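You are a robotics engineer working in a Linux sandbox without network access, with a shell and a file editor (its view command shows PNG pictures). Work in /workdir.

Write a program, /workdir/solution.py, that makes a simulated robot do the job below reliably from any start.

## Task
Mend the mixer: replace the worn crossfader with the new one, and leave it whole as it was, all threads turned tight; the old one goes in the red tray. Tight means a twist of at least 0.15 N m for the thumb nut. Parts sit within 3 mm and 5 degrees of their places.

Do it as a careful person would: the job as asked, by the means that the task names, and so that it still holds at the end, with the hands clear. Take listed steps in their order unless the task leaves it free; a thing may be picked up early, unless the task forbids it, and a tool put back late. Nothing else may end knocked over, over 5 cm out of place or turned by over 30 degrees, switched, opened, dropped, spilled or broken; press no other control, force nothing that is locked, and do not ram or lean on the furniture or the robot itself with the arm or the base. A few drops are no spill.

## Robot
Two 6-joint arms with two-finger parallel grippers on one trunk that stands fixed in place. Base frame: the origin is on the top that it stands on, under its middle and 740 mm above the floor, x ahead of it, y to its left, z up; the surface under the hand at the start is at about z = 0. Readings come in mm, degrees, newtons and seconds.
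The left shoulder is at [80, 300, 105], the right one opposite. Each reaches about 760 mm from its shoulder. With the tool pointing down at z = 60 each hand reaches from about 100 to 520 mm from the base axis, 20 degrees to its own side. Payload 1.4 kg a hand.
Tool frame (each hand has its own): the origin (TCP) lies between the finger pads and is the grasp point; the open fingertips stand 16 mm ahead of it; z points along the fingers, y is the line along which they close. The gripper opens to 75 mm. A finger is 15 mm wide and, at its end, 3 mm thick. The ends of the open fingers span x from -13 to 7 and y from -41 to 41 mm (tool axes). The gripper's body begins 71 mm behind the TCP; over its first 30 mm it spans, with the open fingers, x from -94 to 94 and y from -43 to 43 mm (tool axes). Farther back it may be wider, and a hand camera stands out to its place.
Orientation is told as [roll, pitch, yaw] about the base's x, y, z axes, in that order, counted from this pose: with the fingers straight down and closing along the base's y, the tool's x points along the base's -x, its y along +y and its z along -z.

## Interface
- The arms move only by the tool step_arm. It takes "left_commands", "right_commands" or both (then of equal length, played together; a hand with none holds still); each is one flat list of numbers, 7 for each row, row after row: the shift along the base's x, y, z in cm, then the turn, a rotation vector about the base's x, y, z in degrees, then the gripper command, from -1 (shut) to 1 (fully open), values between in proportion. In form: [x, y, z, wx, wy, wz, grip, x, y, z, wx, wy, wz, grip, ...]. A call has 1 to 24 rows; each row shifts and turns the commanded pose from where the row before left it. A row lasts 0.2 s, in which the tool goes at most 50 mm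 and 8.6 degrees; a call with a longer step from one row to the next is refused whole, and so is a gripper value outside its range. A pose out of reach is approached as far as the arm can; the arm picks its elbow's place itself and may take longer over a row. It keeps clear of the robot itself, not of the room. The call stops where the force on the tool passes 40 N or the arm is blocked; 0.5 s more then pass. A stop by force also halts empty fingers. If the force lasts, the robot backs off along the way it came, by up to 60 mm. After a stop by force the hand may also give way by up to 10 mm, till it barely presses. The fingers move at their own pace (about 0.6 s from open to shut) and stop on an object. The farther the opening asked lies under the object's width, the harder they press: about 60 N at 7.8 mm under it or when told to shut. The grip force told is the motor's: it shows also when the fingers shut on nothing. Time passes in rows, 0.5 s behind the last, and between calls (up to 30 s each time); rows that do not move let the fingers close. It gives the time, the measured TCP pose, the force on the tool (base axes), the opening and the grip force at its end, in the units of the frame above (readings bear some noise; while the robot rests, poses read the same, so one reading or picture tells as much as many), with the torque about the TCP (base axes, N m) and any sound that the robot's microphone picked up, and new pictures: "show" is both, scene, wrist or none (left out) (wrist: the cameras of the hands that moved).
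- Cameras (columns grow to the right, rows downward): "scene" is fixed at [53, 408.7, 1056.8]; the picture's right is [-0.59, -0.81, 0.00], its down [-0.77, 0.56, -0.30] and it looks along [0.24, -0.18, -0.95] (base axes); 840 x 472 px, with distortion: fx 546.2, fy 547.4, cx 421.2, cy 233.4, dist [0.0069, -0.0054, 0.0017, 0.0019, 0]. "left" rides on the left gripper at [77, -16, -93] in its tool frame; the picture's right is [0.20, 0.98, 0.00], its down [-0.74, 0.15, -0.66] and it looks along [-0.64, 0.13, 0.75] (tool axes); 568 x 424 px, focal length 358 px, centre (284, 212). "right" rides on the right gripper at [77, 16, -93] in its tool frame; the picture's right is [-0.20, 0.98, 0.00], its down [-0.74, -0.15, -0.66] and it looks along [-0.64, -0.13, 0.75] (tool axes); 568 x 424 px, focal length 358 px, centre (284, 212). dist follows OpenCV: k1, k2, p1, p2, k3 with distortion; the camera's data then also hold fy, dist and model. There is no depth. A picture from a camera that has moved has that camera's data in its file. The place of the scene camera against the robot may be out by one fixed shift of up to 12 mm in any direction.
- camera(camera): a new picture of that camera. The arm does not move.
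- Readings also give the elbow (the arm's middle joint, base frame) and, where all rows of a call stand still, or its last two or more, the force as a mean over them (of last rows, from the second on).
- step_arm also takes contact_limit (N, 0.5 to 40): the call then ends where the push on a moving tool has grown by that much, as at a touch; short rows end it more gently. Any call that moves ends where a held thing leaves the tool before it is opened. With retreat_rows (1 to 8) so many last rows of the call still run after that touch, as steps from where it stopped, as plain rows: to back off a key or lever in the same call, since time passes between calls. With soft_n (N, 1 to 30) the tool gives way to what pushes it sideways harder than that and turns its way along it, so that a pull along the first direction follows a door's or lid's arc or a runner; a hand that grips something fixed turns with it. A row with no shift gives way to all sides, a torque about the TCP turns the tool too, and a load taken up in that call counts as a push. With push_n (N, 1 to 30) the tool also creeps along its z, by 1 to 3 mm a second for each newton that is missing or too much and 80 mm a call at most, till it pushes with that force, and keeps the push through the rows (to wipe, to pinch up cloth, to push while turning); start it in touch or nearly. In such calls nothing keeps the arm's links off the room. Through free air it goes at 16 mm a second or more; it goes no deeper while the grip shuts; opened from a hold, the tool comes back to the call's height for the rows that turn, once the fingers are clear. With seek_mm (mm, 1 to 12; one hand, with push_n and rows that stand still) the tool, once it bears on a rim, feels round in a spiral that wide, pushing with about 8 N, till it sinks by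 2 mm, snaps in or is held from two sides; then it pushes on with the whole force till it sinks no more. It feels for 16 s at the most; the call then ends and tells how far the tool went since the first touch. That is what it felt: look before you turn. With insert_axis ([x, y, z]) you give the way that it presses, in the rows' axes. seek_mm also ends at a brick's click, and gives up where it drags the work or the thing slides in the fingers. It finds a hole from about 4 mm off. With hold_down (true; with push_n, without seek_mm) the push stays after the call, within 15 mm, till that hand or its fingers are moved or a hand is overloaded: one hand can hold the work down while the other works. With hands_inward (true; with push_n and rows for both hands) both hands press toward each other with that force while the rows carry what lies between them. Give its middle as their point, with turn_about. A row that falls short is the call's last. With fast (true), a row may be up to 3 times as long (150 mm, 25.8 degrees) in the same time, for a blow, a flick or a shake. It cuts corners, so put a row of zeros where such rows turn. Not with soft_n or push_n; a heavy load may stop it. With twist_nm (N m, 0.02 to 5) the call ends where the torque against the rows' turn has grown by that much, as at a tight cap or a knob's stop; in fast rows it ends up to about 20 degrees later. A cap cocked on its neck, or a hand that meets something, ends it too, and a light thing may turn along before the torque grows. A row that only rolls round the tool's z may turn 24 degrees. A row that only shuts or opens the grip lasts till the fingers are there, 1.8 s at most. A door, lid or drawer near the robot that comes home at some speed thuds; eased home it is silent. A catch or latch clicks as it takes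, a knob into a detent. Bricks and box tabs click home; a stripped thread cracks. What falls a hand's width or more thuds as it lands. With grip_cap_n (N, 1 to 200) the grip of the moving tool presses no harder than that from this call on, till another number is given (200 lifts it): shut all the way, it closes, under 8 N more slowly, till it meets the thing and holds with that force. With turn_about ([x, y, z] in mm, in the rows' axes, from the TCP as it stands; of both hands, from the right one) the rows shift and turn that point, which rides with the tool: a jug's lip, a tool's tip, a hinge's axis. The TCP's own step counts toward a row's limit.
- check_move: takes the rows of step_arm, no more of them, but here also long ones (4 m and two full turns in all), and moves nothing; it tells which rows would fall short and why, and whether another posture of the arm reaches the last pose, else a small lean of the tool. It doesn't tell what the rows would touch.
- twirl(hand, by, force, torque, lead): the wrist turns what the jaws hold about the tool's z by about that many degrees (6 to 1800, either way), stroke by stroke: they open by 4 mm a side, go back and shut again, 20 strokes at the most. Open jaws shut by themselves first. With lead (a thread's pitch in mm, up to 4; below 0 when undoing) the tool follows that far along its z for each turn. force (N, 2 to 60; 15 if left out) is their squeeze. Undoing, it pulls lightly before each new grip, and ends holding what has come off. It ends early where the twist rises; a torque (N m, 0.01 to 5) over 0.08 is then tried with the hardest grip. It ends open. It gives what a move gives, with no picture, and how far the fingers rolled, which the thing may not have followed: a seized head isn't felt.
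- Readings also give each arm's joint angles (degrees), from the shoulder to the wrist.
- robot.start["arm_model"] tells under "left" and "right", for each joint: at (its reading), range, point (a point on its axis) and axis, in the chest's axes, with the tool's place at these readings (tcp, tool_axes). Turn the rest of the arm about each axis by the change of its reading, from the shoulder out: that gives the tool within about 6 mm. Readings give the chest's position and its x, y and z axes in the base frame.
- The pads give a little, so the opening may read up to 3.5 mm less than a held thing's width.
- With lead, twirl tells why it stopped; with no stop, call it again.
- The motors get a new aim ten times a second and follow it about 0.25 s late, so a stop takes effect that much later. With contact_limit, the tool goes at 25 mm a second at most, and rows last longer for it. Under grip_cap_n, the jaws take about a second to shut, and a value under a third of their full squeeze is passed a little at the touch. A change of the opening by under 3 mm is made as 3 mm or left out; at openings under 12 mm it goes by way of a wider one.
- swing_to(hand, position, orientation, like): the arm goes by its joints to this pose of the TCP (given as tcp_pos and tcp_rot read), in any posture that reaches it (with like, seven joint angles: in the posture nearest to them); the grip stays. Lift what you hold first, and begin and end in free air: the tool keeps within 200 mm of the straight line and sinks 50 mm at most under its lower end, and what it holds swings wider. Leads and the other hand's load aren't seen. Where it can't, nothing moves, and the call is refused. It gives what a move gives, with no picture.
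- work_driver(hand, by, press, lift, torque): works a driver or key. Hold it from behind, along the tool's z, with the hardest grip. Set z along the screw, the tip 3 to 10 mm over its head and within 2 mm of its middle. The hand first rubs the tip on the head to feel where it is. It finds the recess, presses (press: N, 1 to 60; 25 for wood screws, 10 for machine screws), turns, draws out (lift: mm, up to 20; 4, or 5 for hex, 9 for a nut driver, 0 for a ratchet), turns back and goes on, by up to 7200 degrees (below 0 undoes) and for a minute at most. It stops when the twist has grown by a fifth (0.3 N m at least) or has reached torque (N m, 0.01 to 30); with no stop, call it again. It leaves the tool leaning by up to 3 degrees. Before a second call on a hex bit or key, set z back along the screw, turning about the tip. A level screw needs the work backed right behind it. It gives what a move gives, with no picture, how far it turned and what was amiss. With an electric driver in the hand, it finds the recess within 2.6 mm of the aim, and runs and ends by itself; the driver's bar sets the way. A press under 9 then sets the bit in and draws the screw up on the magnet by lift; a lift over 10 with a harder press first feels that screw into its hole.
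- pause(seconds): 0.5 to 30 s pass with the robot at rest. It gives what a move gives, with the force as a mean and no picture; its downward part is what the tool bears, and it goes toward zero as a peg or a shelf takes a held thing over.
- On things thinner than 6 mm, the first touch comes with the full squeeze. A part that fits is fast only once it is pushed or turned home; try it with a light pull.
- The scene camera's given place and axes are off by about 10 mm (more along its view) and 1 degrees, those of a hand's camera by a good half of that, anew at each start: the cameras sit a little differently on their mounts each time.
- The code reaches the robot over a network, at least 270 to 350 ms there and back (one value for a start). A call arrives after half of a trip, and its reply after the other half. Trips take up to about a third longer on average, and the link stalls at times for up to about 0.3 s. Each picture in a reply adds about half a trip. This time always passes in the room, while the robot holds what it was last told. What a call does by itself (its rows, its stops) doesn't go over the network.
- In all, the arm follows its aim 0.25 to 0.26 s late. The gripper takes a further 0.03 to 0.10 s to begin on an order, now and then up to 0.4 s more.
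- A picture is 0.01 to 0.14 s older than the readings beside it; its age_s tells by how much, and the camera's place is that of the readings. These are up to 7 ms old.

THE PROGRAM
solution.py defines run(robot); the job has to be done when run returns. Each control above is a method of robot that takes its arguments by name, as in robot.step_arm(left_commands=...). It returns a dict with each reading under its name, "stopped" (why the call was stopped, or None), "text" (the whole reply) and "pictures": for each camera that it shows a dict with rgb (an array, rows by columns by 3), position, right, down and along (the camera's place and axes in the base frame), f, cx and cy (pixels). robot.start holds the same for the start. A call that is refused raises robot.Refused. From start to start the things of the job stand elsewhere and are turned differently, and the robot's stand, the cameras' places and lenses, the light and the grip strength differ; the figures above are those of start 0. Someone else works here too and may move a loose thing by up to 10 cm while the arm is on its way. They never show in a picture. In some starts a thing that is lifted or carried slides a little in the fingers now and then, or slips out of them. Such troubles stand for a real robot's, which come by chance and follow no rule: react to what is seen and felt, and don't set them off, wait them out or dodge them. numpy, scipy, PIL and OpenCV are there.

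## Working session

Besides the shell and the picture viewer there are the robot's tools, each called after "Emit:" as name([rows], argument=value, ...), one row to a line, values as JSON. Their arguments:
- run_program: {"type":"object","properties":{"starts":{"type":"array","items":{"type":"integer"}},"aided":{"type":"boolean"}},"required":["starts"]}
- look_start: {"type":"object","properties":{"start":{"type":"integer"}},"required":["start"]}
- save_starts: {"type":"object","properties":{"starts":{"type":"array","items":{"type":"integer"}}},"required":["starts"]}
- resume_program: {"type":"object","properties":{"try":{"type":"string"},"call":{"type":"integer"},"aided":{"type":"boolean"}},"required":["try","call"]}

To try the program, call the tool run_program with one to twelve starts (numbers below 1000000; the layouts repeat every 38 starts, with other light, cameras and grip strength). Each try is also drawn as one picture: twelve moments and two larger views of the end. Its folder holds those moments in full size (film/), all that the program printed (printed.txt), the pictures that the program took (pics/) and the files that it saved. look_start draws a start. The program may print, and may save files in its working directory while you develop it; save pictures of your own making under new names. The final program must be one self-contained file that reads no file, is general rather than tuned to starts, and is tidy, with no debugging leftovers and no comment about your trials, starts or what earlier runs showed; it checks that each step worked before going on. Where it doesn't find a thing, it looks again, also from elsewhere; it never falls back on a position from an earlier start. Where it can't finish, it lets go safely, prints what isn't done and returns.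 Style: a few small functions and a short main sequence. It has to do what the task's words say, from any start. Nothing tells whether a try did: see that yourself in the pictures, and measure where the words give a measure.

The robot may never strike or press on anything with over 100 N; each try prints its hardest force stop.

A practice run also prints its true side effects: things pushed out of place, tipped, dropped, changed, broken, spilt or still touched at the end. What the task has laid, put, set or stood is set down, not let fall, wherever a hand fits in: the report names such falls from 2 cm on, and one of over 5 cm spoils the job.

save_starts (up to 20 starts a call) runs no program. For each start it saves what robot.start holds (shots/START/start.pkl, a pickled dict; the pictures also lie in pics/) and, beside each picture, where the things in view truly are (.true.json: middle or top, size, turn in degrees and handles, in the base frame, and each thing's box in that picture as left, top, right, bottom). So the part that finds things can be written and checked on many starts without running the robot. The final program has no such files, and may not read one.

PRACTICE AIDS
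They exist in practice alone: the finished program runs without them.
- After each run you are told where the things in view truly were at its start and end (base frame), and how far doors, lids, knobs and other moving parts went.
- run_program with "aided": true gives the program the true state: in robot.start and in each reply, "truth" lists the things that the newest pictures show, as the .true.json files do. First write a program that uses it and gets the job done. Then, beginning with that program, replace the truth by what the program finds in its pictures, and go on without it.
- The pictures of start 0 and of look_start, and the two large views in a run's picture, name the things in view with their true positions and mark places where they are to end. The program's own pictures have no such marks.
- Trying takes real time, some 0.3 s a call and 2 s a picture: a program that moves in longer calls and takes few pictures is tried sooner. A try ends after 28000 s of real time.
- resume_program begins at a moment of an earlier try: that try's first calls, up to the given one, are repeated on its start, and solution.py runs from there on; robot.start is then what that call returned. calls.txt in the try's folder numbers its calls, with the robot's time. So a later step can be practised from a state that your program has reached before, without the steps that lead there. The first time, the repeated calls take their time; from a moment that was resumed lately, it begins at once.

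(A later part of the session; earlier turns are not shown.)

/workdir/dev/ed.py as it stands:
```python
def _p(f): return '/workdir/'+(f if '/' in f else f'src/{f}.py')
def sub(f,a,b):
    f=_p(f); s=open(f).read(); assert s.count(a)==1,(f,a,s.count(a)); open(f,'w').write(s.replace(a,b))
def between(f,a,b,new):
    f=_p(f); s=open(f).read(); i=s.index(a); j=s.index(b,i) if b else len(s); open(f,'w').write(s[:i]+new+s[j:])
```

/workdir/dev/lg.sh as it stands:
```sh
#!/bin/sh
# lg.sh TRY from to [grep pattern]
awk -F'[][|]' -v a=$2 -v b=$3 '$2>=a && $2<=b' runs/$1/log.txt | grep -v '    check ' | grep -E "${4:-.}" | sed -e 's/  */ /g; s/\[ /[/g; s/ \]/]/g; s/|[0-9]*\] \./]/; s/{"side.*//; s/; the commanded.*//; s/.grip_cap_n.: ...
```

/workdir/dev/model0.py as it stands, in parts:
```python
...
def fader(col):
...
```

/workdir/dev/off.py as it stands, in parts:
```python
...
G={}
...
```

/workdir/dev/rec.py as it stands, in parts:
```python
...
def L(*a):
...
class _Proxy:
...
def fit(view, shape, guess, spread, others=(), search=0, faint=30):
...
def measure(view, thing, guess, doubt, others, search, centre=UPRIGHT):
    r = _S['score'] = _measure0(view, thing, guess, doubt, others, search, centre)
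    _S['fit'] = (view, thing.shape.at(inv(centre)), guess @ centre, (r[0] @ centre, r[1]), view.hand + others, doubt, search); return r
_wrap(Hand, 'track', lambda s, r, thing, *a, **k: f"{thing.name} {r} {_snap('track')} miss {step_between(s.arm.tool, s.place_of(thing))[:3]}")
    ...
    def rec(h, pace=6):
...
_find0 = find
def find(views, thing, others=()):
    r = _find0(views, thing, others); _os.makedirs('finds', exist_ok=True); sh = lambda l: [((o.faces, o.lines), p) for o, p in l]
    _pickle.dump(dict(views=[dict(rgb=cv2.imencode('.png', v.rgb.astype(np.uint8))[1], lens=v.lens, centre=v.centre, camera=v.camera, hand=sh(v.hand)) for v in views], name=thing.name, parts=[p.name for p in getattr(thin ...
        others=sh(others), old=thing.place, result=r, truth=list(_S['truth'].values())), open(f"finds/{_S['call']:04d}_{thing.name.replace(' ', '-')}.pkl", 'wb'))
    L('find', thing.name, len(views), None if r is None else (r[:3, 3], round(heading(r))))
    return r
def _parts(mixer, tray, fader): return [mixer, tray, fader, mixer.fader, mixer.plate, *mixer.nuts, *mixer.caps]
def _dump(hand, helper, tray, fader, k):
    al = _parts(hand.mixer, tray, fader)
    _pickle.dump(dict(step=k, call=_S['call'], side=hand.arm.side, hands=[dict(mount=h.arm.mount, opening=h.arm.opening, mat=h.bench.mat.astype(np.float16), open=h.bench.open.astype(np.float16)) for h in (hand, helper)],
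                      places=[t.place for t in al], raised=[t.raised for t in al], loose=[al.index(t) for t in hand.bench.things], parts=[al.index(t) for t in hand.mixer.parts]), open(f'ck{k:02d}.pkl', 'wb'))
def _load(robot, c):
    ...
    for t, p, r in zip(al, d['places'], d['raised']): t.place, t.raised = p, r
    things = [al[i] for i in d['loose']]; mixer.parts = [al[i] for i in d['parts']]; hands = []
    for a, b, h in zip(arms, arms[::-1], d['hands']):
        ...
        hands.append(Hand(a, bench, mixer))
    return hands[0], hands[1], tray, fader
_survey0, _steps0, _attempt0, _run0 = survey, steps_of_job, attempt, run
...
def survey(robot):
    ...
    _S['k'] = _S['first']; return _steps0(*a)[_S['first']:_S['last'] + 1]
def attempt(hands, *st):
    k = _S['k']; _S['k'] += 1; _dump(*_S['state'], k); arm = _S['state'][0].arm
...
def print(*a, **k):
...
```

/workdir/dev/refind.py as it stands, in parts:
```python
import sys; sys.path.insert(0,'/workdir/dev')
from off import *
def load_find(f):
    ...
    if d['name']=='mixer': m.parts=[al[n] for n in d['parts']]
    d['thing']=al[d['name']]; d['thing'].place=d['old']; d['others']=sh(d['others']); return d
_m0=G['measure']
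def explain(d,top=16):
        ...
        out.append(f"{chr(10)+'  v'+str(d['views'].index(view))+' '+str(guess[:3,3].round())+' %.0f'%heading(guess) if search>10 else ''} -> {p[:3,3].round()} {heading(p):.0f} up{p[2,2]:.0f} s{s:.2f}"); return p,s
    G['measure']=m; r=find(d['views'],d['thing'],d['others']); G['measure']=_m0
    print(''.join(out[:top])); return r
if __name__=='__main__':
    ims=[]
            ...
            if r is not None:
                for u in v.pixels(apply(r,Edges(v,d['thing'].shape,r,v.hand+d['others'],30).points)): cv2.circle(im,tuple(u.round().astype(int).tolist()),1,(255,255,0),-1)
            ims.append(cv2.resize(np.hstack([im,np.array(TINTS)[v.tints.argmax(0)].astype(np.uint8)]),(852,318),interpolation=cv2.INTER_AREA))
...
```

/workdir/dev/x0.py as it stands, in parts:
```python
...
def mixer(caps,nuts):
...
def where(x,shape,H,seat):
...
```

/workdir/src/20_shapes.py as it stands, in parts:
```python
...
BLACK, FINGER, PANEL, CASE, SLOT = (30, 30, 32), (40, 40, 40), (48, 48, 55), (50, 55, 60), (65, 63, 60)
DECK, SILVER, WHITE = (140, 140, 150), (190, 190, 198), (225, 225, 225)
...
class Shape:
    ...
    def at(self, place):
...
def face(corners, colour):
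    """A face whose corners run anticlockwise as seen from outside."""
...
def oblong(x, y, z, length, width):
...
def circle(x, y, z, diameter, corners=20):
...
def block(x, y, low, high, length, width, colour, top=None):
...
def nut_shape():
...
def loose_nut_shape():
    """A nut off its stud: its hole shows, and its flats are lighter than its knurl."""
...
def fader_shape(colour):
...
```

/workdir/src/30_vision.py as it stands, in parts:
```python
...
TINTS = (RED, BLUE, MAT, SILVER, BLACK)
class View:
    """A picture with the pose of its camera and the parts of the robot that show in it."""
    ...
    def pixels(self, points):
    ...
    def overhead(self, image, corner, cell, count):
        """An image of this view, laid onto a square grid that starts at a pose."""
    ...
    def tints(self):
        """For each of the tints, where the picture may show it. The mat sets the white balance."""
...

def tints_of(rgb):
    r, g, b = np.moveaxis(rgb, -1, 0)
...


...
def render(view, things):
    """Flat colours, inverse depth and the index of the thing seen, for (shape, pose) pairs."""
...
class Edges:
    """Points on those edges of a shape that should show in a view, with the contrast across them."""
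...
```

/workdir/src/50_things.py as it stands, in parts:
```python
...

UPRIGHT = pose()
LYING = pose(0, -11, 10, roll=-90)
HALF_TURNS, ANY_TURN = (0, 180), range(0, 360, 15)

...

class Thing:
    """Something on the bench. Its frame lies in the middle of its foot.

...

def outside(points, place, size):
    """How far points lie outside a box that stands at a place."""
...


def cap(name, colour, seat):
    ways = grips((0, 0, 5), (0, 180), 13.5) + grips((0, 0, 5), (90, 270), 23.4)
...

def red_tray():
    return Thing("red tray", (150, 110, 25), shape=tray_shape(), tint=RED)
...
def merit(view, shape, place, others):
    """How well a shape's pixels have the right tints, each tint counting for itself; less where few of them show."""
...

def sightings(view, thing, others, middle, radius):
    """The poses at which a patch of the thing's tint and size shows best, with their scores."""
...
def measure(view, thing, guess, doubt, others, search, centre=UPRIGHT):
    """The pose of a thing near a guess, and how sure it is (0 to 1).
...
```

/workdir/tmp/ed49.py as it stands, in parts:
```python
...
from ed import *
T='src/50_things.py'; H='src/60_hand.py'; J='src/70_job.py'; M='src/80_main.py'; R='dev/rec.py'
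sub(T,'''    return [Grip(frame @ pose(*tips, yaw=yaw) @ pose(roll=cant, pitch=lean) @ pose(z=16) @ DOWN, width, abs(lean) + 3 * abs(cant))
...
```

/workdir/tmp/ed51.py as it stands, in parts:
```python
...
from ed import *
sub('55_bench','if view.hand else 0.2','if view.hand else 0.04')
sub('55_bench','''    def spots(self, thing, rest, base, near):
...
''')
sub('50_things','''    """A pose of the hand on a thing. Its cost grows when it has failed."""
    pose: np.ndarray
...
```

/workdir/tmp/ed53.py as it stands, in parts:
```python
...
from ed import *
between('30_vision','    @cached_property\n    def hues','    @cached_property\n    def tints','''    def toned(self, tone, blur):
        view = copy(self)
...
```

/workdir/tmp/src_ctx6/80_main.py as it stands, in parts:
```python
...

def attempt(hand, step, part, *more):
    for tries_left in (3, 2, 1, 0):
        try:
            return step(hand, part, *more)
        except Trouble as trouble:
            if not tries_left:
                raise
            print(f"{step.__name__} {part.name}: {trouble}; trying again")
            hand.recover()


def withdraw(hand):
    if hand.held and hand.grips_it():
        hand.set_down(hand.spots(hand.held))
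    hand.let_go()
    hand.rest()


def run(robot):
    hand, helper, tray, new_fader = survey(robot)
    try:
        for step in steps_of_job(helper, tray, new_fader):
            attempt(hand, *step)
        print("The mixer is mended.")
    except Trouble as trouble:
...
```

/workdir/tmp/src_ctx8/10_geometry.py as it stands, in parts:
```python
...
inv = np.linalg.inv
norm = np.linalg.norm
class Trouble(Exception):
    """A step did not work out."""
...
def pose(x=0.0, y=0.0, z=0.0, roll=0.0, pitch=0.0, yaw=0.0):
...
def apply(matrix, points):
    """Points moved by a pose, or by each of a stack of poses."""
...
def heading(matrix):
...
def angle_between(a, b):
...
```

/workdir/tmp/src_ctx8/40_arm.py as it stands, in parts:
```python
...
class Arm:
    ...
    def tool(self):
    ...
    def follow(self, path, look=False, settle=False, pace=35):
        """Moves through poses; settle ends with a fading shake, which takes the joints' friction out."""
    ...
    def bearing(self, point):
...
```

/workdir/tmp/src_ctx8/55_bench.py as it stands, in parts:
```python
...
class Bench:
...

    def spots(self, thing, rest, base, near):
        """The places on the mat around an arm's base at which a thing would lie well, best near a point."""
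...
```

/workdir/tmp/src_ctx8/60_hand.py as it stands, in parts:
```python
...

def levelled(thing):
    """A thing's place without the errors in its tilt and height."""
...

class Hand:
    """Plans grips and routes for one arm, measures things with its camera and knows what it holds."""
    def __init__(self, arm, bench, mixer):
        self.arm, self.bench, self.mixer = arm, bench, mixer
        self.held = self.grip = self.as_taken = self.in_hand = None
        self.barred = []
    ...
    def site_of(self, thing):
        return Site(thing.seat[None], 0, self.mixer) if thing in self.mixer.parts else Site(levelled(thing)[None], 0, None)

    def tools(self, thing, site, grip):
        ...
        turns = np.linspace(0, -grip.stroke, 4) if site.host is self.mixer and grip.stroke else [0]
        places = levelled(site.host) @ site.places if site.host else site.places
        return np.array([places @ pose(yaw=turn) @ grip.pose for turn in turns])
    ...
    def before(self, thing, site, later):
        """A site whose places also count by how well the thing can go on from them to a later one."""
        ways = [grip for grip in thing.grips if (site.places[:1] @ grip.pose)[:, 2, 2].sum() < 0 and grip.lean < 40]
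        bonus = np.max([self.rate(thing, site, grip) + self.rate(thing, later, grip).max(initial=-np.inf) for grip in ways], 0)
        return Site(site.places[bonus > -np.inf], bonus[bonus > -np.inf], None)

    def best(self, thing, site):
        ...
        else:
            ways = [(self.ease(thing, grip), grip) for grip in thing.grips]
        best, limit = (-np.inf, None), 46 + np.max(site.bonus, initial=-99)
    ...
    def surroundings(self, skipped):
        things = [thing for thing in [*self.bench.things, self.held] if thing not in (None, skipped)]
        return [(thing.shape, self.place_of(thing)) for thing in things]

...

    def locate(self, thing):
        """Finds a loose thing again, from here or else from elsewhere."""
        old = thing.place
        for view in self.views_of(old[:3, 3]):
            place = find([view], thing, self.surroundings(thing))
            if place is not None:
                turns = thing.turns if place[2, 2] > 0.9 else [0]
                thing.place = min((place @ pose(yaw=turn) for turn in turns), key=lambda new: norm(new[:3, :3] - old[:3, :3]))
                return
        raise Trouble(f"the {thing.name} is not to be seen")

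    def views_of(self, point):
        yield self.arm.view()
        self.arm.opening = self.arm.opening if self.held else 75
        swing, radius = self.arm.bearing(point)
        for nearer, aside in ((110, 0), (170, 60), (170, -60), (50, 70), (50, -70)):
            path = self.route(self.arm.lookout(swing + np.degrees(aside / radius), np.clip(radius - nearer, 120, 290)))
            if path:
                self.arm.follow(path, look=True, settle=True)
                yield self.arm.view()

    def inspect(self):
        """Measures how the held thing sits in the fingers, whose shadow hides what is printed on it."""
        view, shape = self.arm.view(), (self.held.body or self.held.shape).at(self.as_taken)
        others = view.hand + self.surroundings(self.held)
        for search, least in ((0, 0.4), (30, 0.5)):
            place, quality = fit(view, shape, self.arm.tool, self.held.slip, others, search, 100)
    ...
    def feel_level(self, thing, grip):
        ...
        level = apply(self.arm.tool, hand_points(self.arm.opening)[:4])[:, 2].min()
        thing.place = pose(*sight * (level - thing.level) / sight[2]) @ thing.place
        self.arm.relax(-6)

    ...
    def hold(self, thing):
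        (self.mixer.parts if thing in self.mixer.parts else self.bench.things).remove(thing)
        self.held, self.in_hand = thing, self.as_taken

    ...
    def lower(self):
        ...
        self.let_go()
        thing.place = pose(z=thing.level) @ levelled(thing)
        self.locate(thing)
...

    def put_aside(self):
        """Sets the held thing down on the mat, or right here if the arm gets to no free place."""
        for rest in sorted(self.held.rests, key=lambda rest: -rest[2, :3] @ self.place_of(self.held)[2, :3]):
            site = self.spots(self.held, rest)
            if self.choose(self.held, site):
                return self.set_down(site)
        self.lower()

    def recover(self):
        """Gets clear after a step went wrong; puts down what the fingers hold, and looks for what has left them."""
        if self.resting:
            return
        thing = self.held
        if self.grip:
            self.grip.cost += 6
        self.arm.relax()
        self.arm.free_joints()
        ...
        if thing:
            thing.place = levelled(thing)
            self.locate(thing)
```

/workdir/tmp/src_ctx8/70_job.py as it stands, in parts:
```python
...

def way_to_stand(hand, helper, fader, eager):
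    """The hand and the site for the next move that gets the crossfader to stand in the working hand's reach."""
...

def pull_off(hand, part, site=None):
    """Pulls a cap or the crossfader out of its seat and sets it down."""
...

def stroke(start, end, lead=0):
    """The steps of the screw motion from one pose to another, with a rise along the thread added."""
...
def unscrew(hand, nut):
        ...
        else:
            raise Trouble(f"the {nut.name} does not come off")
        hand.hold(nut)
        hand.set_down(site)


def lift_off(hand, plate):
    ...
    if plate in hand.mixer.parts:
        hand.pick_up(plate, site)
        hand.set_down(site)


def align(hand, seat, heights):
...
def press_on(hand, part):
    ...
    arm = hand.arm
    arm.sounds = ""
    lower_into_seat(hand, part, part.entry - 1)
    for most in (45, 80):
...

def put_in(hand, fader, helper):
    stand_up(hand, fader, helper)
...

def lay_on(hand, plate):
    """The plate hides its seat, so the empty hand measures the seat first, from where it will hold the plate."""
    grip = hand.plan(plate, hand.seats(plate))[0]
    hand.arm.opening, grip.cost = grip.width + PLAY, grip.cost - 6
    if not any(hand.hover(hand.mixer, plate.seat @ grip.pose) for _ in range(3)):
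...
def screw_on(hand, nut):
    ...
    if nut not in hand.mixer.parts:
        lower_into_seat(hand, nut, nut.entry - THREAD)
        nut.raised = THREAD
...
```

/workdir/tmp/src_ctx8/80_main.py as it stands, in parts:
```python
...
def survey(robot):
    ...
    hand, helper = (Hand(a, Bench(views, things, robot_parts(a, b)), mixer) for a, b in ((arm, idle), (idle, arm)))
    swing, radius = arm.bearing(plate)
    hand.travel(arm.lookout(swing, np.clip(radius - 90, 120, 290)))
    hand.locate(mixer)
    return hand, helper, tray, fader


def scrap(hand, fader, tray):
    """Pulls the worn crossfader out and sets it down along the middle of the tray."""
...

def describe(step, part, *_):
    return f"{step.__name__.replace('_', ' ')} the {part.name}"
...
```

View /workdir/tmp/o.png

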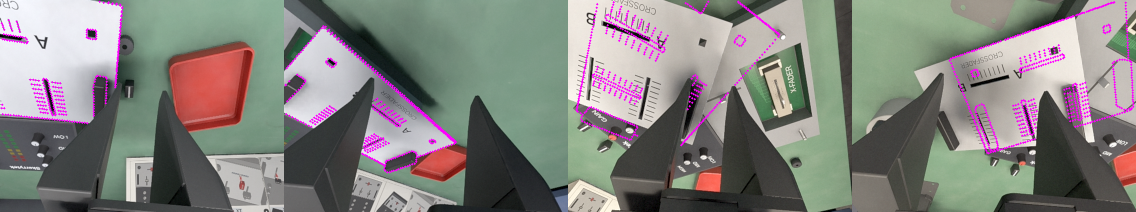

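```bash
cd /workdir; cat > tmp/p2.py <<'E'
import sys; sys.path.insert(0,'/workdir/dev')
from refind import *
def chain(view,thing,place,others,tilt=15,up=25):
    for image,search,least in ((view.coarse,14,.12),(view.coarse,6,.25),(view,12,.2),(view,4,.0)):
        place,score=measure(image,thing,place,(20,up,tilt,7),others,search)
        if score<least: return score*.1,place
    return score,place
def votes(self,tint,others):
    colours,_,owner=render(self,self.hand+others)
    hidden=(owner>=0)&((owner<len(self.hand))|tints_of(colours)[TINTS.index(tint)])
    return np.where(self.tints[TINTS.index(tint)], 1, -1).astype(np.float32) * (1 - cv2.dilate(hidden.astype(np.uint8),np.ones((5,5))))
View.votes=votes
ims=[]
for f in sorted(glob.glob('/workdir/runs/033_start10/finds/03[2-9]*plate*'))[:6]+sorted(glob.glob('/workdir/runs/030_start32/finds/03[2-9]*plate*'))[:6]:
    d=load_find(f); v=d['views'][0]; th=d['thing']; t0=time.time(); res=[]
    for level in (0,60):
        for s,p in sightings(v,th,d['others'],np.r_[d['old'][:2,3],level],250):
          for r,q in ((0,0),(20,0),(-20,0),(0,20),(0,-20)):
            res.append((*chain(v,th,p@pose(roll=r,pitch=q),[]),(level,r,q),s))
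    res.sort(key=lambda r:-r[0]); print(f[14:-15],len(res),'%.1fs'%(time.time()-t0),' | '.join(f"{p[:3,3].round()} {heading(p):.0f} t{np.degrees(np.arccos(p[2,2])):.0f} s{s:.2f} L{l} b{b:.2f}" for s,p,l,b in res[:3]))
    im=np.clip(255*(v.rgb/255)**.7,0,255).astype(np.uint8)
    if res:
        r=res[0][1]
        for u in v.pixels(apply(r,Edges(v,th.shape,r,v.hand,30).points)): cv2.circle(im,tuple(u.round().astype(int).tolist()),2,(255,0,255),-1)
    ims.append(cv2.resize(im,None,fx=.5,fy=.5,interpolation=cv2.INTER_AREA))
ims+=[ims[0]*0]*(-len(ims)%4)
cv2.imwrite('/workdir/tmp/o.png',np.vstack([np.hstack(ims[i:i+4]) for i in range(0,len(ims),4)])[...,::-1])
E
python3 tmp/p2.py
```

```text
033_start10/finds/0322 50 7.2s [298. 201.  78.] -141 t5 s0.84 L(60, 0, 20) b0.29 | [298. 201.  78.] -141 t5 s0.84 L(0, 0, -20) b0.30 | [298. 201.  78.] -141 t5 s0.84 L(60, -20, 0) b0.29
033_start10/finds/0325 70 8.8s [297. 200.  68.] -141 t5 s0.73 L(60, -20, 0) b0.35 | [297. 200.  68.] -141 t5 s0.73 L(60, 0, 20) b0.35 | [297. 200.  68.] -141 t5 s0.72 L(60, 0, 0) b0.35
030_start32/finds/0323 60 7.6s [165. 167.  70.] -132 t28 s0.27 L(60, 0, 20) b0.50 | [81. 93. 59.] -52 t3 s0.25 L(60, -20, 0) b0.52 | [125.  22.   6.] 125 t14 s0.22 L(0, 0, -20) b0.84
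030_start32/finds/0326 50 11.3s [107. 111.  55.] -136 t22 s0.87 L(60, -20, 0) b0.65 | [107. 111.  55.] -136 t22 s0.87 L(0, 0, -20) b0.66 | [107. 111.  55.] -136 t22 s0.87 L(0, 0, 0) b0.66
```

View /workdir/tmp/o.png

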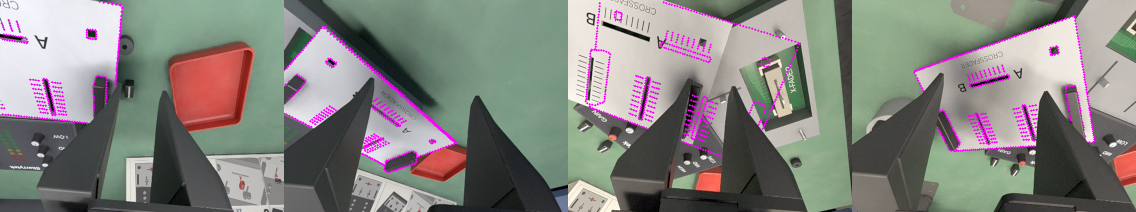

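```bash
cd /workdir; cat > tmp/ed54.py <<'E'
import sys; sys.path.insert(0,'/workdir/dev')
from ed import *
between('30_vision','    def votes(self','def tints_of','''    def votes(self, tint, others, beside=True):
        """1 where the picture has this tint, -1 where it has not, 0 where a known thing is in the way.

        For what may lie on the other things, not beside them, only their parts of this tint are in the way.
        """
        colours, _, owner = render(self, self.hand + others)
        hidden = (owner >= 0) & (beside | (owner < len(self.hand)) | tints_of(colours)[TINTS.index(tint)])
        hidden = cv2.dilate(hidden.astype(np.uint8), np.ones((5, 5)))
        return np.where(self.tints[TINTS.index(tint)], 1, -1).astype(np.float32) * (1 - hidden)


''')
between('50_things','UPRIGHT = pose()','HALF_TURNS','UPRIGHT = pose()\n')
between('50_things','class Thing:','def outside','''def rolled(size, angle):
    """The pose in which a box meets the ground when it is rolled about its length."""
    turn = pose(roll=-angle)
    return pose(z=np.abs(turn[2, :3]) @ size / 2) @ turn @ pose(z=-size[2] / 2)


def stands(place):
    return place[2, 2] > 0.75


class Thing:
    """Something on the bench. Its frame lies in the middle of its foot.

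    turns are those that leave it looking the same, rolls the ways it can lie, and from a roll of short
    it drops upright. seat is its place in the mixer, and entry the height over the seat at which it
    still hangs free. body is its look in the fingers' shadow and closeup its look on the mat, in views
    of these tones. slip tells how far it may be off in a grip, along and about the tool's axes.
    A part is lost from when it has fallen or is missed till it is touched again.
    """
    shape = body = closeup = tint = seat = place = None
    grips, side_grips, turns, rolls, tones, lost = (), (), HALF_TURNS, (0,), ("plain",), False
    short, entry, sag, raised, least_score = 18, 0, 0, 0, 0.6
    slip = (2, 0.1, 0.5, 0.05, 1, 0.05)

    def __init__(self, name, size, **traits):
        self.name, self.size = name, np.array(size, float)
        vars(self).update(traits)
        self.rests = [rolled(self.size, roll) for roll in self.rolls]

    @property
    def small(self):
        """Whether the thing is too small for one picture to tell its distance well."""
        return self.size.max() < 40

    @property
    def level(self):
        return apply(self.place, self.points)[:, 2].min()

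    @property
    def middle(self):
        return apply(self.place, (0, 0, self.size[2] / 2))

    @property
    def rest(self):
        """The way of lying that is nearest to the thing's pose."""
        return max(self.rests, key=lambda rest: rest[2, :3] @ self.place[2, :3])

    @property
    def askew(self):
        return angle_between(self.rest[2, :3], self.place[2, :3]) > 11

    @property
    def levelled(self):
        """The thing's place on the mat, without the errors in its tilt and height."""
        return pose(*self.middle[:2], yaw=heading(self.place)) @ self.rest

    def grips_at(self, place):
        return self.grips if stands(place) else self.side_grips

    def patch(self, rest):
        """The middle and the extent of what shows in the thing's tint when it rests that way."""
        return apply(rest, (0, 0, self.size[2] / 2)), np.abs(rest[:3, :3]) @ self.size

    @property
    def points(self):
        xs, ys = (np.linspace(-length / 2, length / 2, int(length / 30) + 2) for length in self.size[:2])
        return np.array([(x, y, z) for x in xs for y in ys for z in (0, self.size[2])])

    def distance(self, points):
        return outside(points, self.place, self.size)


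''')
between('50_things','def cap(name','def red_tray','''def small_part(name, size, rolls, **traits):
    """A part that is rolled back upright in steps, held across its length."""
    ways = [grips((0, 0, 5), (90, 270), 23.4, (0, 18, -18, 36, -36), inv(rolled(size, roll))) for roll in rolls[1:]]
    return Thing(name, size, rolls=rolls, side_grips=sum(ways, []), **traits)


def cap(name, colour, seat):
    ways = grips((0, 0, 5), (0, 180), 13.5) + grips((0, 0, 5), (90, 270), 23.4)
    body, stripe = block(0, 0, 0.3, 17.8, 23.4, 13.4, colour), face(oblong(0, 0, 18.1, 21.5, 2.5), WHITE)
    return small_part(name, (24, 14, 18), (0, 90, 180), shape=body + stripe, body=body, tint=colour,
                      tones=("plain", "lifted"), grips=ways, seat=seat, entry=13)


def nut(name, seat):
    ways = [replace(grip, stroke=stroke, cost=cost) for stroke, cost in ((135, 0), (75, 25)) for grip in grips((0, 0, 6), ANY_TURN, 23.4)]
    return small_part(name, (24, 24, 16), (0, 46, 90, 180), shape=nut_shape(), closeup=loose_nut_shape(), tint=BLACK,
                      tones=["lifted"], grips=ways, seat=seat, entry=19, turns=ANY_TURN)


def crossfader(name, colour, tint):
    """Upright it is gripped across its width, on its side by its lever or across its height."""
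    size = (84, 20, 22)
    lying = inv(rolled(size, 90))
    ways = grips((0, 19.5, 7.5), [90], 7.8, [37], lying)
    for x, yaw in ((17, 0), (-17, 180)):
        ways += grips((x, 0, 5), [yaw], 21.4, frame=lying)
        ways += grips((x, 0, 10), [yaw], 23.5, range(-24, 25, 8), lying, (14, -14, 19, -19, 24, -24))
    return Thing(name, size, shape=fader_shape(colour), tint=tint, tones=("plain", "hues"), rolls=(0, 90), short=8,
                 grips=grips((0, 0, 9), HALF_TURNS, 19.1), side_grips=ways, seat=pose(0, -107, 35), entry=16,
                 slip=(2, 0.1, 2, 0.05, 2, 0.05))


''')
between('50_things','def sightings(',None,'''def flips(thing, rest):
    """The turns that change the look of a thing that rests this way, but not the patch it covers."""
    return [0] if 180 in thing.turns and abs(rest[2, 2]) > 0.9 else HALF_TURNS


def sightings(view, votes, thing, middle, radius):
    """The poses at which a patch of the thing's size gets the most votes, with their scores."""
    for rest in thing.rests:
        centre, extent = thing.patch(rest)
        cell = max(extent[:2].min() / 20, radius / 200)
        inner = (extent[:2] / cell / 2).round().astype(int) * 2 + 1
        outer = inner + 2 * (inner.min() // 4 + 1)
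        peaks = []
        for yaw in range(0, 180, 6):
            corner = pose(*middle[:2], middle[2] + centre[2], yaw=yaw) @ pose(-radius, -radius)
            grid = view.overhead(votes, corner, cell, int(2 * radius / cell))
            inside, around = (cv2.boxFilter(grid, -1, box.tolist(), None, (-1, -1), False, cv2.BORDER_CONSTANT) for box in (inner, outer))
            scores = inside / inner.prod() - 0.5 * (around - inside) / (outer.prod() - inner.prod())
            for _ in range(3):
                _, score, _, spot = cv2.minMaxLoc(scores)
                peaks.append((score, corner @ pose(*np.multiply(spot, cell))))
                cv2.circle(scores, spot, int(inner.max()), -1, -1)
        kept = []
        for score, place in sorted(peaks, key=lambda peak: -peak[0]):
            known = [norm((place - k)[:2, 3]) < 0.6 * extent.max() and abs(place[0, :2] @ k[0, :2]) > 0.7 for k in kept]
            if score > thing.least_score and len(kept) < 4 and not any(known):
                kept.append(place)
                yield from ((score, place @ pose(yaw=flip) @ pose(*-centre) @ rest) for flip in flips(thing, rest))


def measure(view, thing, guess, doubt, others, search, centre=UPRIGHT):
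    """The pose of a thing near a guess, and how sure it is (0 to 1).

    doubt tells how far the guess may be off at a centre on the thing: across, up, in tilt and in turn.
    A picture hardly tells the distance of a small thing or the roll of a slim one, so these are kept.
    """
    guess, shape = guess @ centre, (thing.closeup or thing.shape).at(inv(centre))
    (across, up, tilt, turn), upright = doubt, np.abs(guess[2, :3])
    up = 0.1 if thing.small and not thing.lost else up
    tilt = np.where([np.delete(thing.size, k).max() < 40 for k in range(3)], 0.1, tilt)
    spread = np.r_[across + (up - across) * upright, tilt + (turn - tilt) * upright]
    trials = [fit(getattr(view, tone), shape, guess, spread, view.hand + others, search) for tone in thing.tones]
    return max(((place @ inv(centre), quality * merit(view, shape, place, others)) for place, quality in trials),
               key=lambda trial: trial[1])


def home_in(view, thing, place, others):
    """Measures a thing from a rough guess; gives its pose and a score, which is 0 if it is not there."""
    doubt, least = ((20, 15, 15, 7), 0.38 if thing.small else 0.5) if thing.lost else ((20, 7, 1.5, 7), 0.3)
    stages = [(view.coarse, 14, 0.1), (view.coarse, 6, 0.2)] if thing.size.max() > 100 else []
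    for image, search, needed in stages + [(view, 24, 0.15), (view, 8, least)]:
        place, score = measure(image, thing, place, doubt, [] if thing.lost else others, search)
        if score < needed:
            return place, 0
    return place, score


def old_guesses(views, thing):
    """Guesses (weight, pose, view) that a thing is where it was, or has just tipped over."""
    spot = pose(*thing.middle[:2], thing.level, yaw=heading(thing.place))
    tipped = [spot @ pose(yaw=flip) @ rest for rest in thing.rests if rest is not thing.rest for flip in flips(thing, rest)]
    return [(weight, place, view) for view in views for weight, places in ((1.15, [thing.place]), (0.9, tipped)) for place in places]


def new_guesses(views, thing, others):
    """Guesses (weight, pose, view) from patches of a thing's tint. A lost part may also lie on the mixer."""
    middles, radius, found = [(250, 0, 0)], 600, []
    if thing.place is not None:
        middles = [np.r_[thing.middle[:2], level] for level in ((0, 60) if thing.lost else [thing.level])]
        radius = 450 if thing.lost else 130 + thing.size.max() / 2
    for view in views:
        votes = view.votes(thing.tint, others, beside=not thing.lost)
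        found += [(score, place, view) for middle in middles for score, place in sightings(view, votes, thing, middle, radius)]
    for _, place, view in sorted(found, key=lambda entry: -entry[0])[:60 if thing.lost else 40]:
        if thing.place is None:
            yield (1 if stands(place) else 1.15) * (1 if view.hand else 0.6), place, view
        else:
            near = norm(place[:2, 3] - thing.middle[:2]) < 25 + thing.size.max()
            alike = place[2, :3] @ thing.rest[2, :3] > 0.9
            yield 1 if thing.lost else (1 if near else 0.6) * (1 if alike else 0.8), place, view


def find(views, thing, others=(), taken=()):
    """The pose at which a thing is most surely seen in these views, away from some points; or None."""
    others, best = list(others), (0, None)
    for guesses in ([] if thing.place is None else old_guesses(views, thing), new_guesses(views, thing, others)):
        for weight, place, view in guesses:
            place, score = home_in(view, thing, place, others)
            if weight * score > best[0] and all(norm((place[:3, 3] - point)[:2]) > 25 for point in taken):
                best = weight * score, place
        if best[0] > 0.6:
            break
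    return best[1]
''')
# bench
sub('55_bench','    def spots(self, thing, rest, base, near):','''    def under(self, thing):
        """The known thing that a thing lies or leans on, or None."""
        points = (thing.middle + 0.8 * (apply(thing.place, thing.points) - thing.middle)) * (1, 1, 0)
        hosts = [other for other in self.things if other is not thing and not other.small and other.size[1] >= thing.size[1]]
        return next((other for other in hosts if other.distance(points + (0, 0, other.middle[2])).min() < -2), None)

    def spots(self, thing, rest, base, near):''')
# hand
between('60_hand','def levelled(thing)','class Hand','')
sub('60_hand','''        return Site(thing.seat[None], 0, self.mixer) if thing in self.mixer.parts else Site(levelled(thing)[None], 0, None)
''','''        if thing in self.mixer.parts:
            return Site(thing.seat[None], 0, self.mixer)
        host = self.bench.under(thing)
        place = inv(host.place) @ thing.place if host else thing.place if thing.askew else thing.levelled
        return Site(place[None], 0, host)
''')
sub('60_hand','levelled(site.host) @ site.places','site.host.levelled @ site.places')
sub('60_hand','''        ways = [grip for grip in thing.grips if (site.places[:1] @ grip.pose)[:, 2, 2].sum() < 0 and grip.lean < 40]
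        bonus = np.max([self.rate(thing, site, grip) + self.rate(thing, later, grip).max(initial=-np.inf) for grip in ways], 0)
''','''        bonus = np.full(len(site.places), -np.inf)
        for grip in thing.grips_at(site.places[0]) if len(bonus) else ():
            onward = self.rate(thing, later, grip).max(initial=-np.inf) if grip.lean < 40 and grip.cost < 25 else -np.inf
            if onward > -np.inf:
                bonus = np.maximum(bonus, onward + self.rate(thing, site, grip))
''')
sub('60_hand','ways = [(self.ease(thing, grip), grip) for grip in thing.grips]','ways = [(self.ease(thing, grip), grip) for grip in thing.grips_at(self.place_of(thing))]')
sub('60_hand','''        things = [thing for thing in [*self.bench.things, self.held] if thing not in (None, skipped)]
''','''        """The shapes and places of the things that may hide a thing."""
        host = skipped in self.bench.things and not skipped.lost and self.bench.under(skipped)
        things = [thing for thing in [*self.bench.things, self.held] if thing not in (None, skipped, host)]
''')
between('60_hand','    def locate(self, thing):','    def inspect','''    def locate(self, thing):
        """Finds a loose thing again, from here or else from elsewhere."""
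        old = thing.place
        alike = [other for other in self.bench.things + self.mixer.parts if other is not thing and other.small and thing.small]
        for count, view in enumerate(self.views_of(old[:3, 3])):
            thing.lost |= count > 2 and thing.seat is not None
            place = find([view], thing, self.surroundings(thing), [self.place_of(other)[:3, 3] for other in alike])
            if place is not None:
                turns = thing.turns if abs(place[2, 2]) > 0.9 else [0]
                thing.place = min((place @ pose(yaw=turn) for turn in turns), key=lambda new: norm(new[:3, :3] - old[:3, :3]))
                return
        raise Trouble(f"the {thing.name} is not to be seen")

    def views_of(self, point):
        """Views from here, from around a point, and then from all round the arm's foot."""
        yield self.arm.view()
        self.arm.opening = self.arm.opening if self.held else 75
        swing, radius = self.arm.bearing(point)
        around = [(np.degrees(aside / radius), radius - nearer) for nearer, aside in ((110, 0), (170, 60), (170, -60), (50, 70), (50, -70))]
        for turn, reach in around + [(turn, 0) for turn in (35, 70, 110, -35, -70, -110)]:
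            path = self.route(self.arm.lookout(swing + turn, np.clip(reach, 120, 290)))
            if path:
                self.arm.follow(path, look=True, settle=True)
                yield self.arm.view()

''')
sub('60_hand','''        thing.place = pose(*sight * (level - thing.level) / sight[2]) @ thing.place
''','''        thing.place, thing.lost = pose(*sight * (level - thing.level) / sight[2]) @ thing.place, False
''')
sub('60_hand','self.held, self.in_hand = thing, self.as_taken','self.held, self.in_hand, thing.lost = thing, self.as_taken, False')
sub('60_hand','thing.place = pose(z=thing.level) @ levelled(thing)','thing.place = pose(z=thing.level) @ thing.levelled')
between('60_hand','    def put_aside','    def recover','''    def put_aside(self):
        """Sets the held thing down on the mat, or right here if the arm gets to no free place."""
        self.held.place = self.place_of(self.held)
        site = self.spots(self.held, self.held.rest)
        if self.choose(self.held, site):
            return self.set_down(site)
        self.lower()

    def distrust(self, thing):
        """Makes the last grip dearer, and half as much those that close along the same line."""
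        for grip in [*thing.grips, *thing.side_grips] if self.grip else ():
            grip.cost += 3 * (grip is self.grip) + 3 * (abs(grip.pose[:3, 1] @ self.grip.pose[:3, 1]) > 0.9)

''')
sub('60_hand','''    def recover(self):''','''    def recover(self):''')
sub('60_hand','''        if self.grip:
            self.grip.cost += 6
''','')
sub('60_hand','''            thing.place = levelled(thing)
''','''            thing.lost = True
''')
sub('60_hand','''        self.held = self.grip = self.as_taken = self.in_hand = None''','''        self.held = self.grip = self.as_taken = self.in_hand = self.helper = None''')
# job
between('70_job','def way_to_stand','def pull_off','''def face_handily(hand, thing):
    """Of the like poses of a thing that is upside down, takes the one from which it is tipped best."""
    site, turns = hand.site_of(thing), np.array([pose(yaw=turn) for turn in thing.turns])
    site = site._replace(places=site.places @ turns)
    ways = [grip for grip in thing.side_grips if (rolled(thing.size, 108) @ grip.pose)[2, 2] < -0.66]
    thing.place = thing.place @ turns[np.max([hand.rate(thing, site, grip) for grip in ways], 0).argmax()]


def way_to_stand(hand, thing, eager):
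    """The hand and the site for the next move that gets a part to stand in the working hand's reach."""
    helper, side = hand.helper, rolled(thing.size, 90)
    if thing.place[2, 2] < -0.9:
        face_handily(hand, thing)
        side = rolled(thing.size, 108)
    standing = hand.spots(thing, rolled(thing.size, 0 if stands(thing.place) else thing.short))
    standing = standing if thing.small else hand.before(thing, standing, hand.seats(thing))
    lying = hand.before(thing, hand.spots(thing, side), standing)
    ways = (hand, standing), (hand, lying), (helper, standing), (helper, lying), (helper, helper.spots(thing, side))
    best, enough = (-np.inf, hand, standing), -np.inf if eager else 15
    for rank, (worker, site) in enumerate(ways):
        choice = best[0] <= enough - 3 * rank and worker.choose(thing, site)
        if choice:
            best = max(best, (min(worker.ease(thing, choice[0]), 15) - 3 * rank, worker, site), key=lambda way: way[0])
    return best[1:]


def stand_up(hand, part):
    """Sees to it that a loose part stands on the mat, where the hand can take it to its seat."""
    for move in range(6):
        if stands(part.place) and not (part.askew or hand.bench.under(part)) and hand.choose(part, hand.seats(part)):
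            return hand.helper.rest()
        worker, site = way_to_stand(hand, part, eager=move > 0)
        worker.helper.rest()
        worker.pick_up(part, site)
        worker.set_down(site)
    raise Trouble(f"the {part.name} does not stand")


''')
between('70_job','def pull_off','def stroke(','''def pull_out(hand, part, site):
    """Pulls a cap or the crossfader out of its seat and sets it down."""
    grip = hand.approach(part, site)
    hand.close_in(part, grip.pose)
    hand.shut(part, grip)
    start = hand.arm.tool[2, 3]
    if not (hand.push(8, 88, lambda lag: hand.arm.tool[2, 3] > start + 12) and hand.grips_it()):
        raise Trouble(f"the {part.name} does not come off")
    hand.hold(part)
    hand.set_down(site)


def pull_off(hand, part):
    if part in hand.mixer.parts:
        pull_out(hand, part, hand.spots(part))
    stand_up(hand, part)


''')
sub('70_job','''            raise Trouble(f"the {nut.name} does not come off")
        hand.hold(nut)
        hand.set_down(site)
''','''            raise Trouble(f"the {nut.name} does not come off")
        hand.hold(nut)
        hand.set_down(site)
    stand_up(hand, nut)
''')
sub('70_job','''        hand.pick_up(plate, site)
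        hand.set_down(site)
''','''        hand.pick_up(plate, site)
        hand.set_down(site)
    stand_up(hand, plate)
''')
between('70_job','def put_in','def lay_on','')
sub('70_job','''    arm.sounds = ""
    lower_into_seat''','''    stand_up(hand, part)
    arm.sounds = ""
    lower_into_seat''')
sub('70_job','''    grip = hand.plan(plate, hand.seats(plate))[0]
''','''    stand_up(hand, plate)
    grip = hand.plan(plate, hand.seats(plate))[0]
''')
sub('70_job','''        lower_into_seat(hand, nut, nut.entry - THREAD)''','''        stand_up(hand, nut)
        lower_into_seat(hand, nut, nut.entry - THREAD)''')
# main
sub('80_main','''    swing, radius = arm.bearing(plate)
''','''    hand.helper, helper.helper = helper, hand
    swing, radius = arm.bearing(plate)
''')
sub('80_main','return hand, helper, tray, fader','return hand, tray, fader')
between('80_main','def scrap','def describe','''def in_tray(part, tray):
    corners = apply(part.place, part.points) * (1, 1, 0) + (0, 0, tray.middle[2])
    return not (part.lost or part.askew) and tray.distance(corners).max() < 0


def scrap(hand, fader, tray):
    """Pulls the worn crossfader out and sets it down along the middle of the tray."""
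    places = np.array([pose(x, 0, 4, yaw=yaw) for x in (-15, 0, 15) for yaw in range(0, 360, 15)])
    bonus = 10 * np.abs(places[:, 0, 0]) - 0.3 * np.abs(places[:, 0, 3])
    if fader in hand.mixer.parts:
        pull_out(hand, fader, Site(places, bonus, tray))
    elif not in_tray(fader, tray):
        site = Site(places @ fader.rest, bonus, tray)
        hand.pick_up(fader, site)
        hand.set_down(site)
    if not in_tray(fader, tray):
        raise Trouble(f"the {fader.name} is not in the tray")


def steps_of_job(mixer, tray, new_fader):
    return [(stand_up, new_fader),
            *((pull_off, part) for part in mixer.caps),
            *((unscrew, part) for part in mixer.nuts),
            (lift_off, mixer.plate),
            (scrap, mixer.fader, tray),
            (press_on, new_fader),
            (lay_on, mixer.plate),
            *((screw_on, part) for part in mixer.nuts),
            *((press_on, part) for part in mixer.caps)]


''')
between('80_main','def attempt',None,'''def attempt(hand, step, part, *more):
    """Tries a step a few times, with the hands freed after each try that fails."""
    for _ in range(5):
        if works(step, hand, part, *more):
            return True
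        for worker in (hand, hand.helper):
            worker.distrust(part)
            if not any(works(worker.recover) for _ in range(3)):
                return False
    return False


def run(robot):
    try:
        hand, tray, new_fader = survey(robot)
    except Trouble as trouble:
        return print(f"Nothing is done: {trouble}.")
    steps = steps_of_job(hand.mixer, tray, new_fader)
    while steps and attempt(hand, *steps[0]):
        steps.pop(0)
    works(hand.rest)
    works(hand.helper.rest)
    print(f"Not done: {', '.join(describe(*step) for step in steps)}." if steps else "The mixer is mended.")
''')
# recorder
sub('dev/rec.py','''def find(views, thing, others=()):
    r = _find0(views, thing, others);''','''def find(views, thing, others=(), taken=()):
    r = _find0(views, thing, others, taken);''')
sub('dev/rec.py','old=thing.place, result=r,','old=thing.place, lost=thing.lost, taken=taken, result=r,')
sub('dev/rec.py',"L('find', thing.name, len(views), None if r is None else (r[:3, 3], round(heading(r))))","L('find', thing.name, 'LOST' if thing.lost else '', len(views), None if r is None else (r[:3, 3], round(heading(r)), round(r[2, 2], 2)))")
sub('dev/rec.py','''def _dump(hand, helper, tray, fader, k):
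    al =''','''def _dump(hand, tray, fader, k):
    helper = hand.helper; al =''')
sub('dev/rec.py','raised=[t.raised for t in al],','raised=[t.raised for t in al], lost=[t.lost for t in al],')
sub('dev/rec.py','    things = [al[i] for i in d','    for t, l in zip(al, d.get("lost", [])): t.lost = l\n    things = [al[i] for i in d')
sub('dev/rec.py','    return hands[0], hands[1], tray, fader','    hands[0].helper, hands[1].helper = hands[::-1]\n    return hands[0], tray, fader')
sub('dev/rec.py',"thing.shape.at(inv(centre)), guess @ centre","(thing.closeup or thing.shape).at(inv(centre)), guess @ centre")
sub('dev/refind.py',"d['thing'].place=d['old'];","d['thing'].place=d['old']; d['thing'].lost=d.get('lost',False);")
sub('dev/refind.py',"r=find(d['views'],d['thing'],d['others']);","r=find(d['views'],d['thing'],d['others'],d.get('taken',()));")
between('dev/refind.py',"_m0=G['measure']","if __name__",'''_h0=G['home_in']
def explain(d,top=5):
    out=[]
    def m(view,thing,guess,others):
        p,s=_h0(view,thing,guess,others)
        out.append((s,f"  v{d['views'].index(view)} {guess[:3,3].round()} {heading(guess):.0f} -> {p[:3,3].round()} {heading(p):.0f} up{p[2,2]:.2f} s{s:.2f}")); return p,s
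    G['home_in']=m; r=find(d['views'],d['thing'],d['others'],d.get('taken',())); G['home_in']=_h0
    d['trials']=out
    if top: print(len(out),'trials\\n'+'\\n'.join(o[1] for o in sorted(out,key=lambda o:-o[0])[:top]))
    return r
''')
sub('dev/refind.py',"Edges(v,d['thing'].shape,r,v.hand+d['others'],30)","Edges(v,d['thing'].closeup or d['thing'].shape,r,v.hand,30)")
E
python3 tmp/ed54.py; cat > dev/regress.py <<'E'
"""regress.py GLOB [name] : re-runs recorded finds, lists those that differ"""
import sys; sys.path.insert(0,'/workdir/dev')
from refind import *
from collections import defaultdict
cv2.setNumThreads(1)
sc=defaultdict(list); t0=time.time()
for f in sorted(sum((glob.glob(f'/workdir/runs/{g}/finds/*{sys.argv[2] if len(sys.argv)>2 else ""}*') for g in sys.argv[1].split(',')),[])):
    d=load_find(f); r=explain(d,0); o=d['result']; th=d['thing']; s=max([t[0] for t in d['trials']],default=0)
    mid=lambda p:apply(p,(0,0,th.size[2]/2))
    fm=lambda p:None if p is None else f"{mid(p).round()} {heading(p):.0f} up{p[2,2]:.1f}"
    if r is not None: sc[th.name.split()[-1] if 'red' not in th.name else th.name].append((s,len(d['trials'])))
    if (r is None)!=(o is None) or (r is not None and (norm((mid(r)-mid(o))[:2])>(12 if d['old'] is None else 5) or abs(r[2,2]-o[2,2])>.2)):
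        p=r if r is not None else o
        tr=min(((t['centre'],t['yaw']) for t in d['truth'] if 'centre' in t and t['name'].split()[-1]==th.name.split()[-1]),key=lambda c:norm(np.array(c[0][:2])-p[:2,3]),default=None)
        print(f[14:-4].replace('/finds/',':'),'was',fm(o),'now',fm(r),'s%.2f'%s,tr,flush=True)
for k,v in sc.items(): v=np.array(v); print(k,len(v),np.percentile(v[:,0],[0,5,25,50]),'trials',v[:,1].mean().round())
print('%.0f s'%(time.time()-t0))
E
export OMP_NUM_THREADS=1; (python3 dev/regress.py '033_start1?,033_start21' > tmp/r1.txt 2>&1 &) ; python3 dev/regress.py '033_start?,033_start25' > tmp/r2.txt 2>&1; sleep 45; cat tmp/r1.txt tmp/r2.txt | cut -c1-170
```

```text
033_start10:0092_new-crossfader was [208. -84. -10.] -150 up-0.0 now [183. -66.   4.] -149 up1.0 s0.59 ([173.0, -73.0, 19.0], 32.0)
033_start10:0099_new-crossfader was [185. -62.  18.] 31 up1.0 now [183. -62.  21.] -149 up-0.0 s0.67 ([173.0, -73.0, 19.0], 32.0)
033_start10:0325_face-plate was [355. 193.  12.] 39 up1.0 now None s0.00 ([304.0, 200.0, 86.0], -140.0)
033_start10:0337_mixer was [324.  99.  29.] -137 up1.0 now None s0.00 ([326.0, 89.0, 38.0], -137.0)
033_start10:0349_mixer was [324.  99.  29.] -137 up1.0 now None s0.00 ([326.0, 89.0, 38.0], -137.0)
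033_start10:0361_mixer was [323.  99.  29.] -137 up1.0 now None s0.00 ([326.0, 89.0, 38.0], -137.0)
033_start10:0373_mixer was [323.  98.  29.] -137 up1.0 now None s0.00 ([326.0, 89.0, 38.0], -137.0)
033_start10:0387_mixer was [324.  99.  29.] -137 up1.0 now None s0.00 ([326.0, 89.0, 38.0], -137.0)
033_start10:0399_mixer was [323.  98.  29.] -138 up1.0 now None s0.00 ([326.0, 89.0, 38.0], -137.0)
033_start10:0411_mixer was [323.  99.  29.] -137 up1.0 now None s0.00 ([326.0, 89.0, 38.0], -137.0)
033_start10:0423_mixer was [324.  99.  29.] -137 up1.0 now None s0.00 ([326.0, 89.0, 38.0], -137.0)
033_start10:0437_mixer was [323.  98.  29.] -137 up1.0 now None s0.00 ([326.0, 89.0, 38.0], -137.0)
033_start10:0449_mixer was [323.  98.  29.] -138 up1.0 now None s0.00 ([326.0, 89.0, 38.0], -137.0)
033_start10:0461_mixer was [323.  98.  29.] -138 up1.0 now None s0.00 ([326.0, 89.0, 38.0], -137.0)
033_start10:0473_mixer was [324.  99.  29.] -137 up1.0 now None s0.00 ([326.0, 89.0, 38.0], -137.0)
033_start10:0487_mixer was [324.  99.  29.] -137 up1.0 now None s0.00 ([326.0, 89.0, 38.0], -137.0)
033_start10:0499_mixer was [324.  99.  29.] -137 up1.0 now None s0.00 ([326.0, 89.0, 38.0], -137.0)
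033_start15:0016_red-tray was [522. 355.  17.] 9 up1.0 now [515. 373.  17.] 7 up1.0 s0.86 ([507.0, 380.0, 13.0], -171.0)
033_start25:0007_mixer was [ 291. -255.   54.] 131 up1.0 now [ 322. -232.   39.] 134 up1.0 s0.72 ([328.0, -227.0, 38.0], 132.0)
033_start25:0019_mixer was None now [ 327. -230.   38.] 134 up1.0 s0.54 ([328.0, -227.0, 38.0], 132.0)
033_start25:0021_mixer was None now [ 325. -228.   35.] 134 up1.0 s0.53 ([328.0, -227.0, 38.0], 132.0)
033_start25:0023_mixer was None now [ 329. -228.   36.] 134 up1.0 s0.56 ([328.0, -227.0, 38.0], 132.0)
033_start25:0025_mixer was None now [ 322. -225.   34.] 135 up1.0 s0.48 ([328.0, -227.0, 38.0], 132.0)
033_start25:0027_mixer was None now [ 330. -229.   38.] 134 up1.0 s0.53 ([328.0, -227.0, 38.0], 132.0)
033_start25:0029_mixer was None now [ 321. -226.   36.] 135 up1.0 s0.49 ([328.0, -227.0, 38.0], 132.0)
033_start4:0016_red-tray was [398. 404.  15.] 66 up1.0 now [419. 387.  13.] 64 up1.0 s0.79 ([415.0, 384.0, 13.0], -115.0)
033_start5:0016_red-tray was [545. 334.  17.] 40 up1.0 now [543. 310.  25.] 41 up1.0 s0.77 ([549.0, 308.0, 13.0], -140.0)
033_start7:0016_red-tray was [532. 434.   5.] 30 up1.0 now [504. 385.   8.] 28 up1.0 s0.81 ([505.0, 391.0, 13.0], -150.0)
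033_start7:0288_red-tray was [538. 424.  -9.] 27 up1.0 now [501. 394.  10.] 28 up1.0 s0.85 ([505.0, 391.0, 13.0], -150.0)
mixer 17 [0.48 0.49 0.54 0.69] trials 15.0
crossfader 39 [0.39 0.49 0.66 0.73] trials 6.0
red tray 13 [0.76 0.76 0.77 0.79] trials 7.0
cap 18 [0.4  0.4  0.46 0.52] trials 11.0
red cap 9 [0.58 0.58 0.62 0.68] trials 4.0
nut 18 [0.37 0.44 0.53 0.55] trials 11.0
plate 9 [0.73 0.73 0.74 0.79] trials 1.0
309 s
```

```bash
cd /workdir; grep -av "start10:0[345].._mixer" tmp/r1.txt | cut -c1-170; python3 dev/refind.py 033_start10:92 033_start10:99 | cut -c1-150; W=150 sh dev/lg.sh 033_start10 60 125 'plan\|locate\|PRINT\|inspect' | head -20
```

```text
033_start10:0092_new-crossfader was [208. -84. -10.] -150 up-0.0 now [183. -66.   4.] -149 up1.0 s0.59 ([173.0, -73.0, 19.0], 32.0)
033_start10:0099_new-crossfader was [185. -62.  18.] 31 up1.0 now [183. -62.  21.] -149 up-0.0 s0.67 ([173.0, -73.0, 19.0], 32.0)
033_start10:0325_face-plate was [355. 193.  12.] 39 up1.0 now None s0.00 ([304.0, 200.0, 86.0], -140.0)
033_start15:0016_red-tray was [522. 355.  17.] 9 up1.0 now [515. 373.  17.] 7 up1.0 s0.86 ([507.0, 380.0, 13.0], -171.0)
mixer 15 [0.31 0.31 0.65 0.69] trials 15.0
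crossfader 41 [0.52 0.59 0.67 0.72] trials 6.0
red tray 14 [0.75 0.8  0.85 0.86] trials 7.0
cap 22 [0.42 0.43 0.44 0.48] trials 13.0
red cap 13 [0.52 0.54 0.62 0.66] trials 4.0
nut 22 [0.46 0.47 0.51 0.54] trials 15.0
plate 11 [0.75 0.75 0.76 0.79] trials 1.0
479 s
/workdir/runs/033_start10/finds/0092_new-crossfader.pkl old (array([181.99, -66.02,  -7.55]), -150)
9 trials
  v0 [187. -76.   2.] 30 -> [189. -76.   5.] 33 up-0.00 s0.59
  v0 [177. -56.   2.] -150 -> [202. -75. -10.] -150 up-0.00 s0.59
  v0 [196. -70.   2.] -150 -> [203. -75. -10.] -150 up-0.00 s0.59
  v0 [200. -80.  -8.] 30 -> [183. -66.  -7.] 31 up1.00 s0.51
  v0 [182. -66.  -8.] -150 -> [183. -66.  -7.] -149 up1.00 s0.51
/workdir/runs/033_start10/finds/0099_new-crossfader.pkl old (array([202.43, -74.82,  -9.96]), -150)
5 trials
  v0 [172. -62. -20.] 30 -> [185. -62.   7.] 31 up1.00 s0.67
  v0 [167. -54. -10.] -150 -> [177. -53.  21.] -149 up-0.00 s0.61
  v0 [178. -73. -10.] 30 -> [190. -73.  24.] 31 up0.00 s0.47
  v0 [202. -75. -10.] -150 -> [195. -72. -10.] -149 up-0.00 s0.00
  v0 [208. -84. -20.] -150 -> [197. -84. -19.] -149 up1.00 s0.00
```

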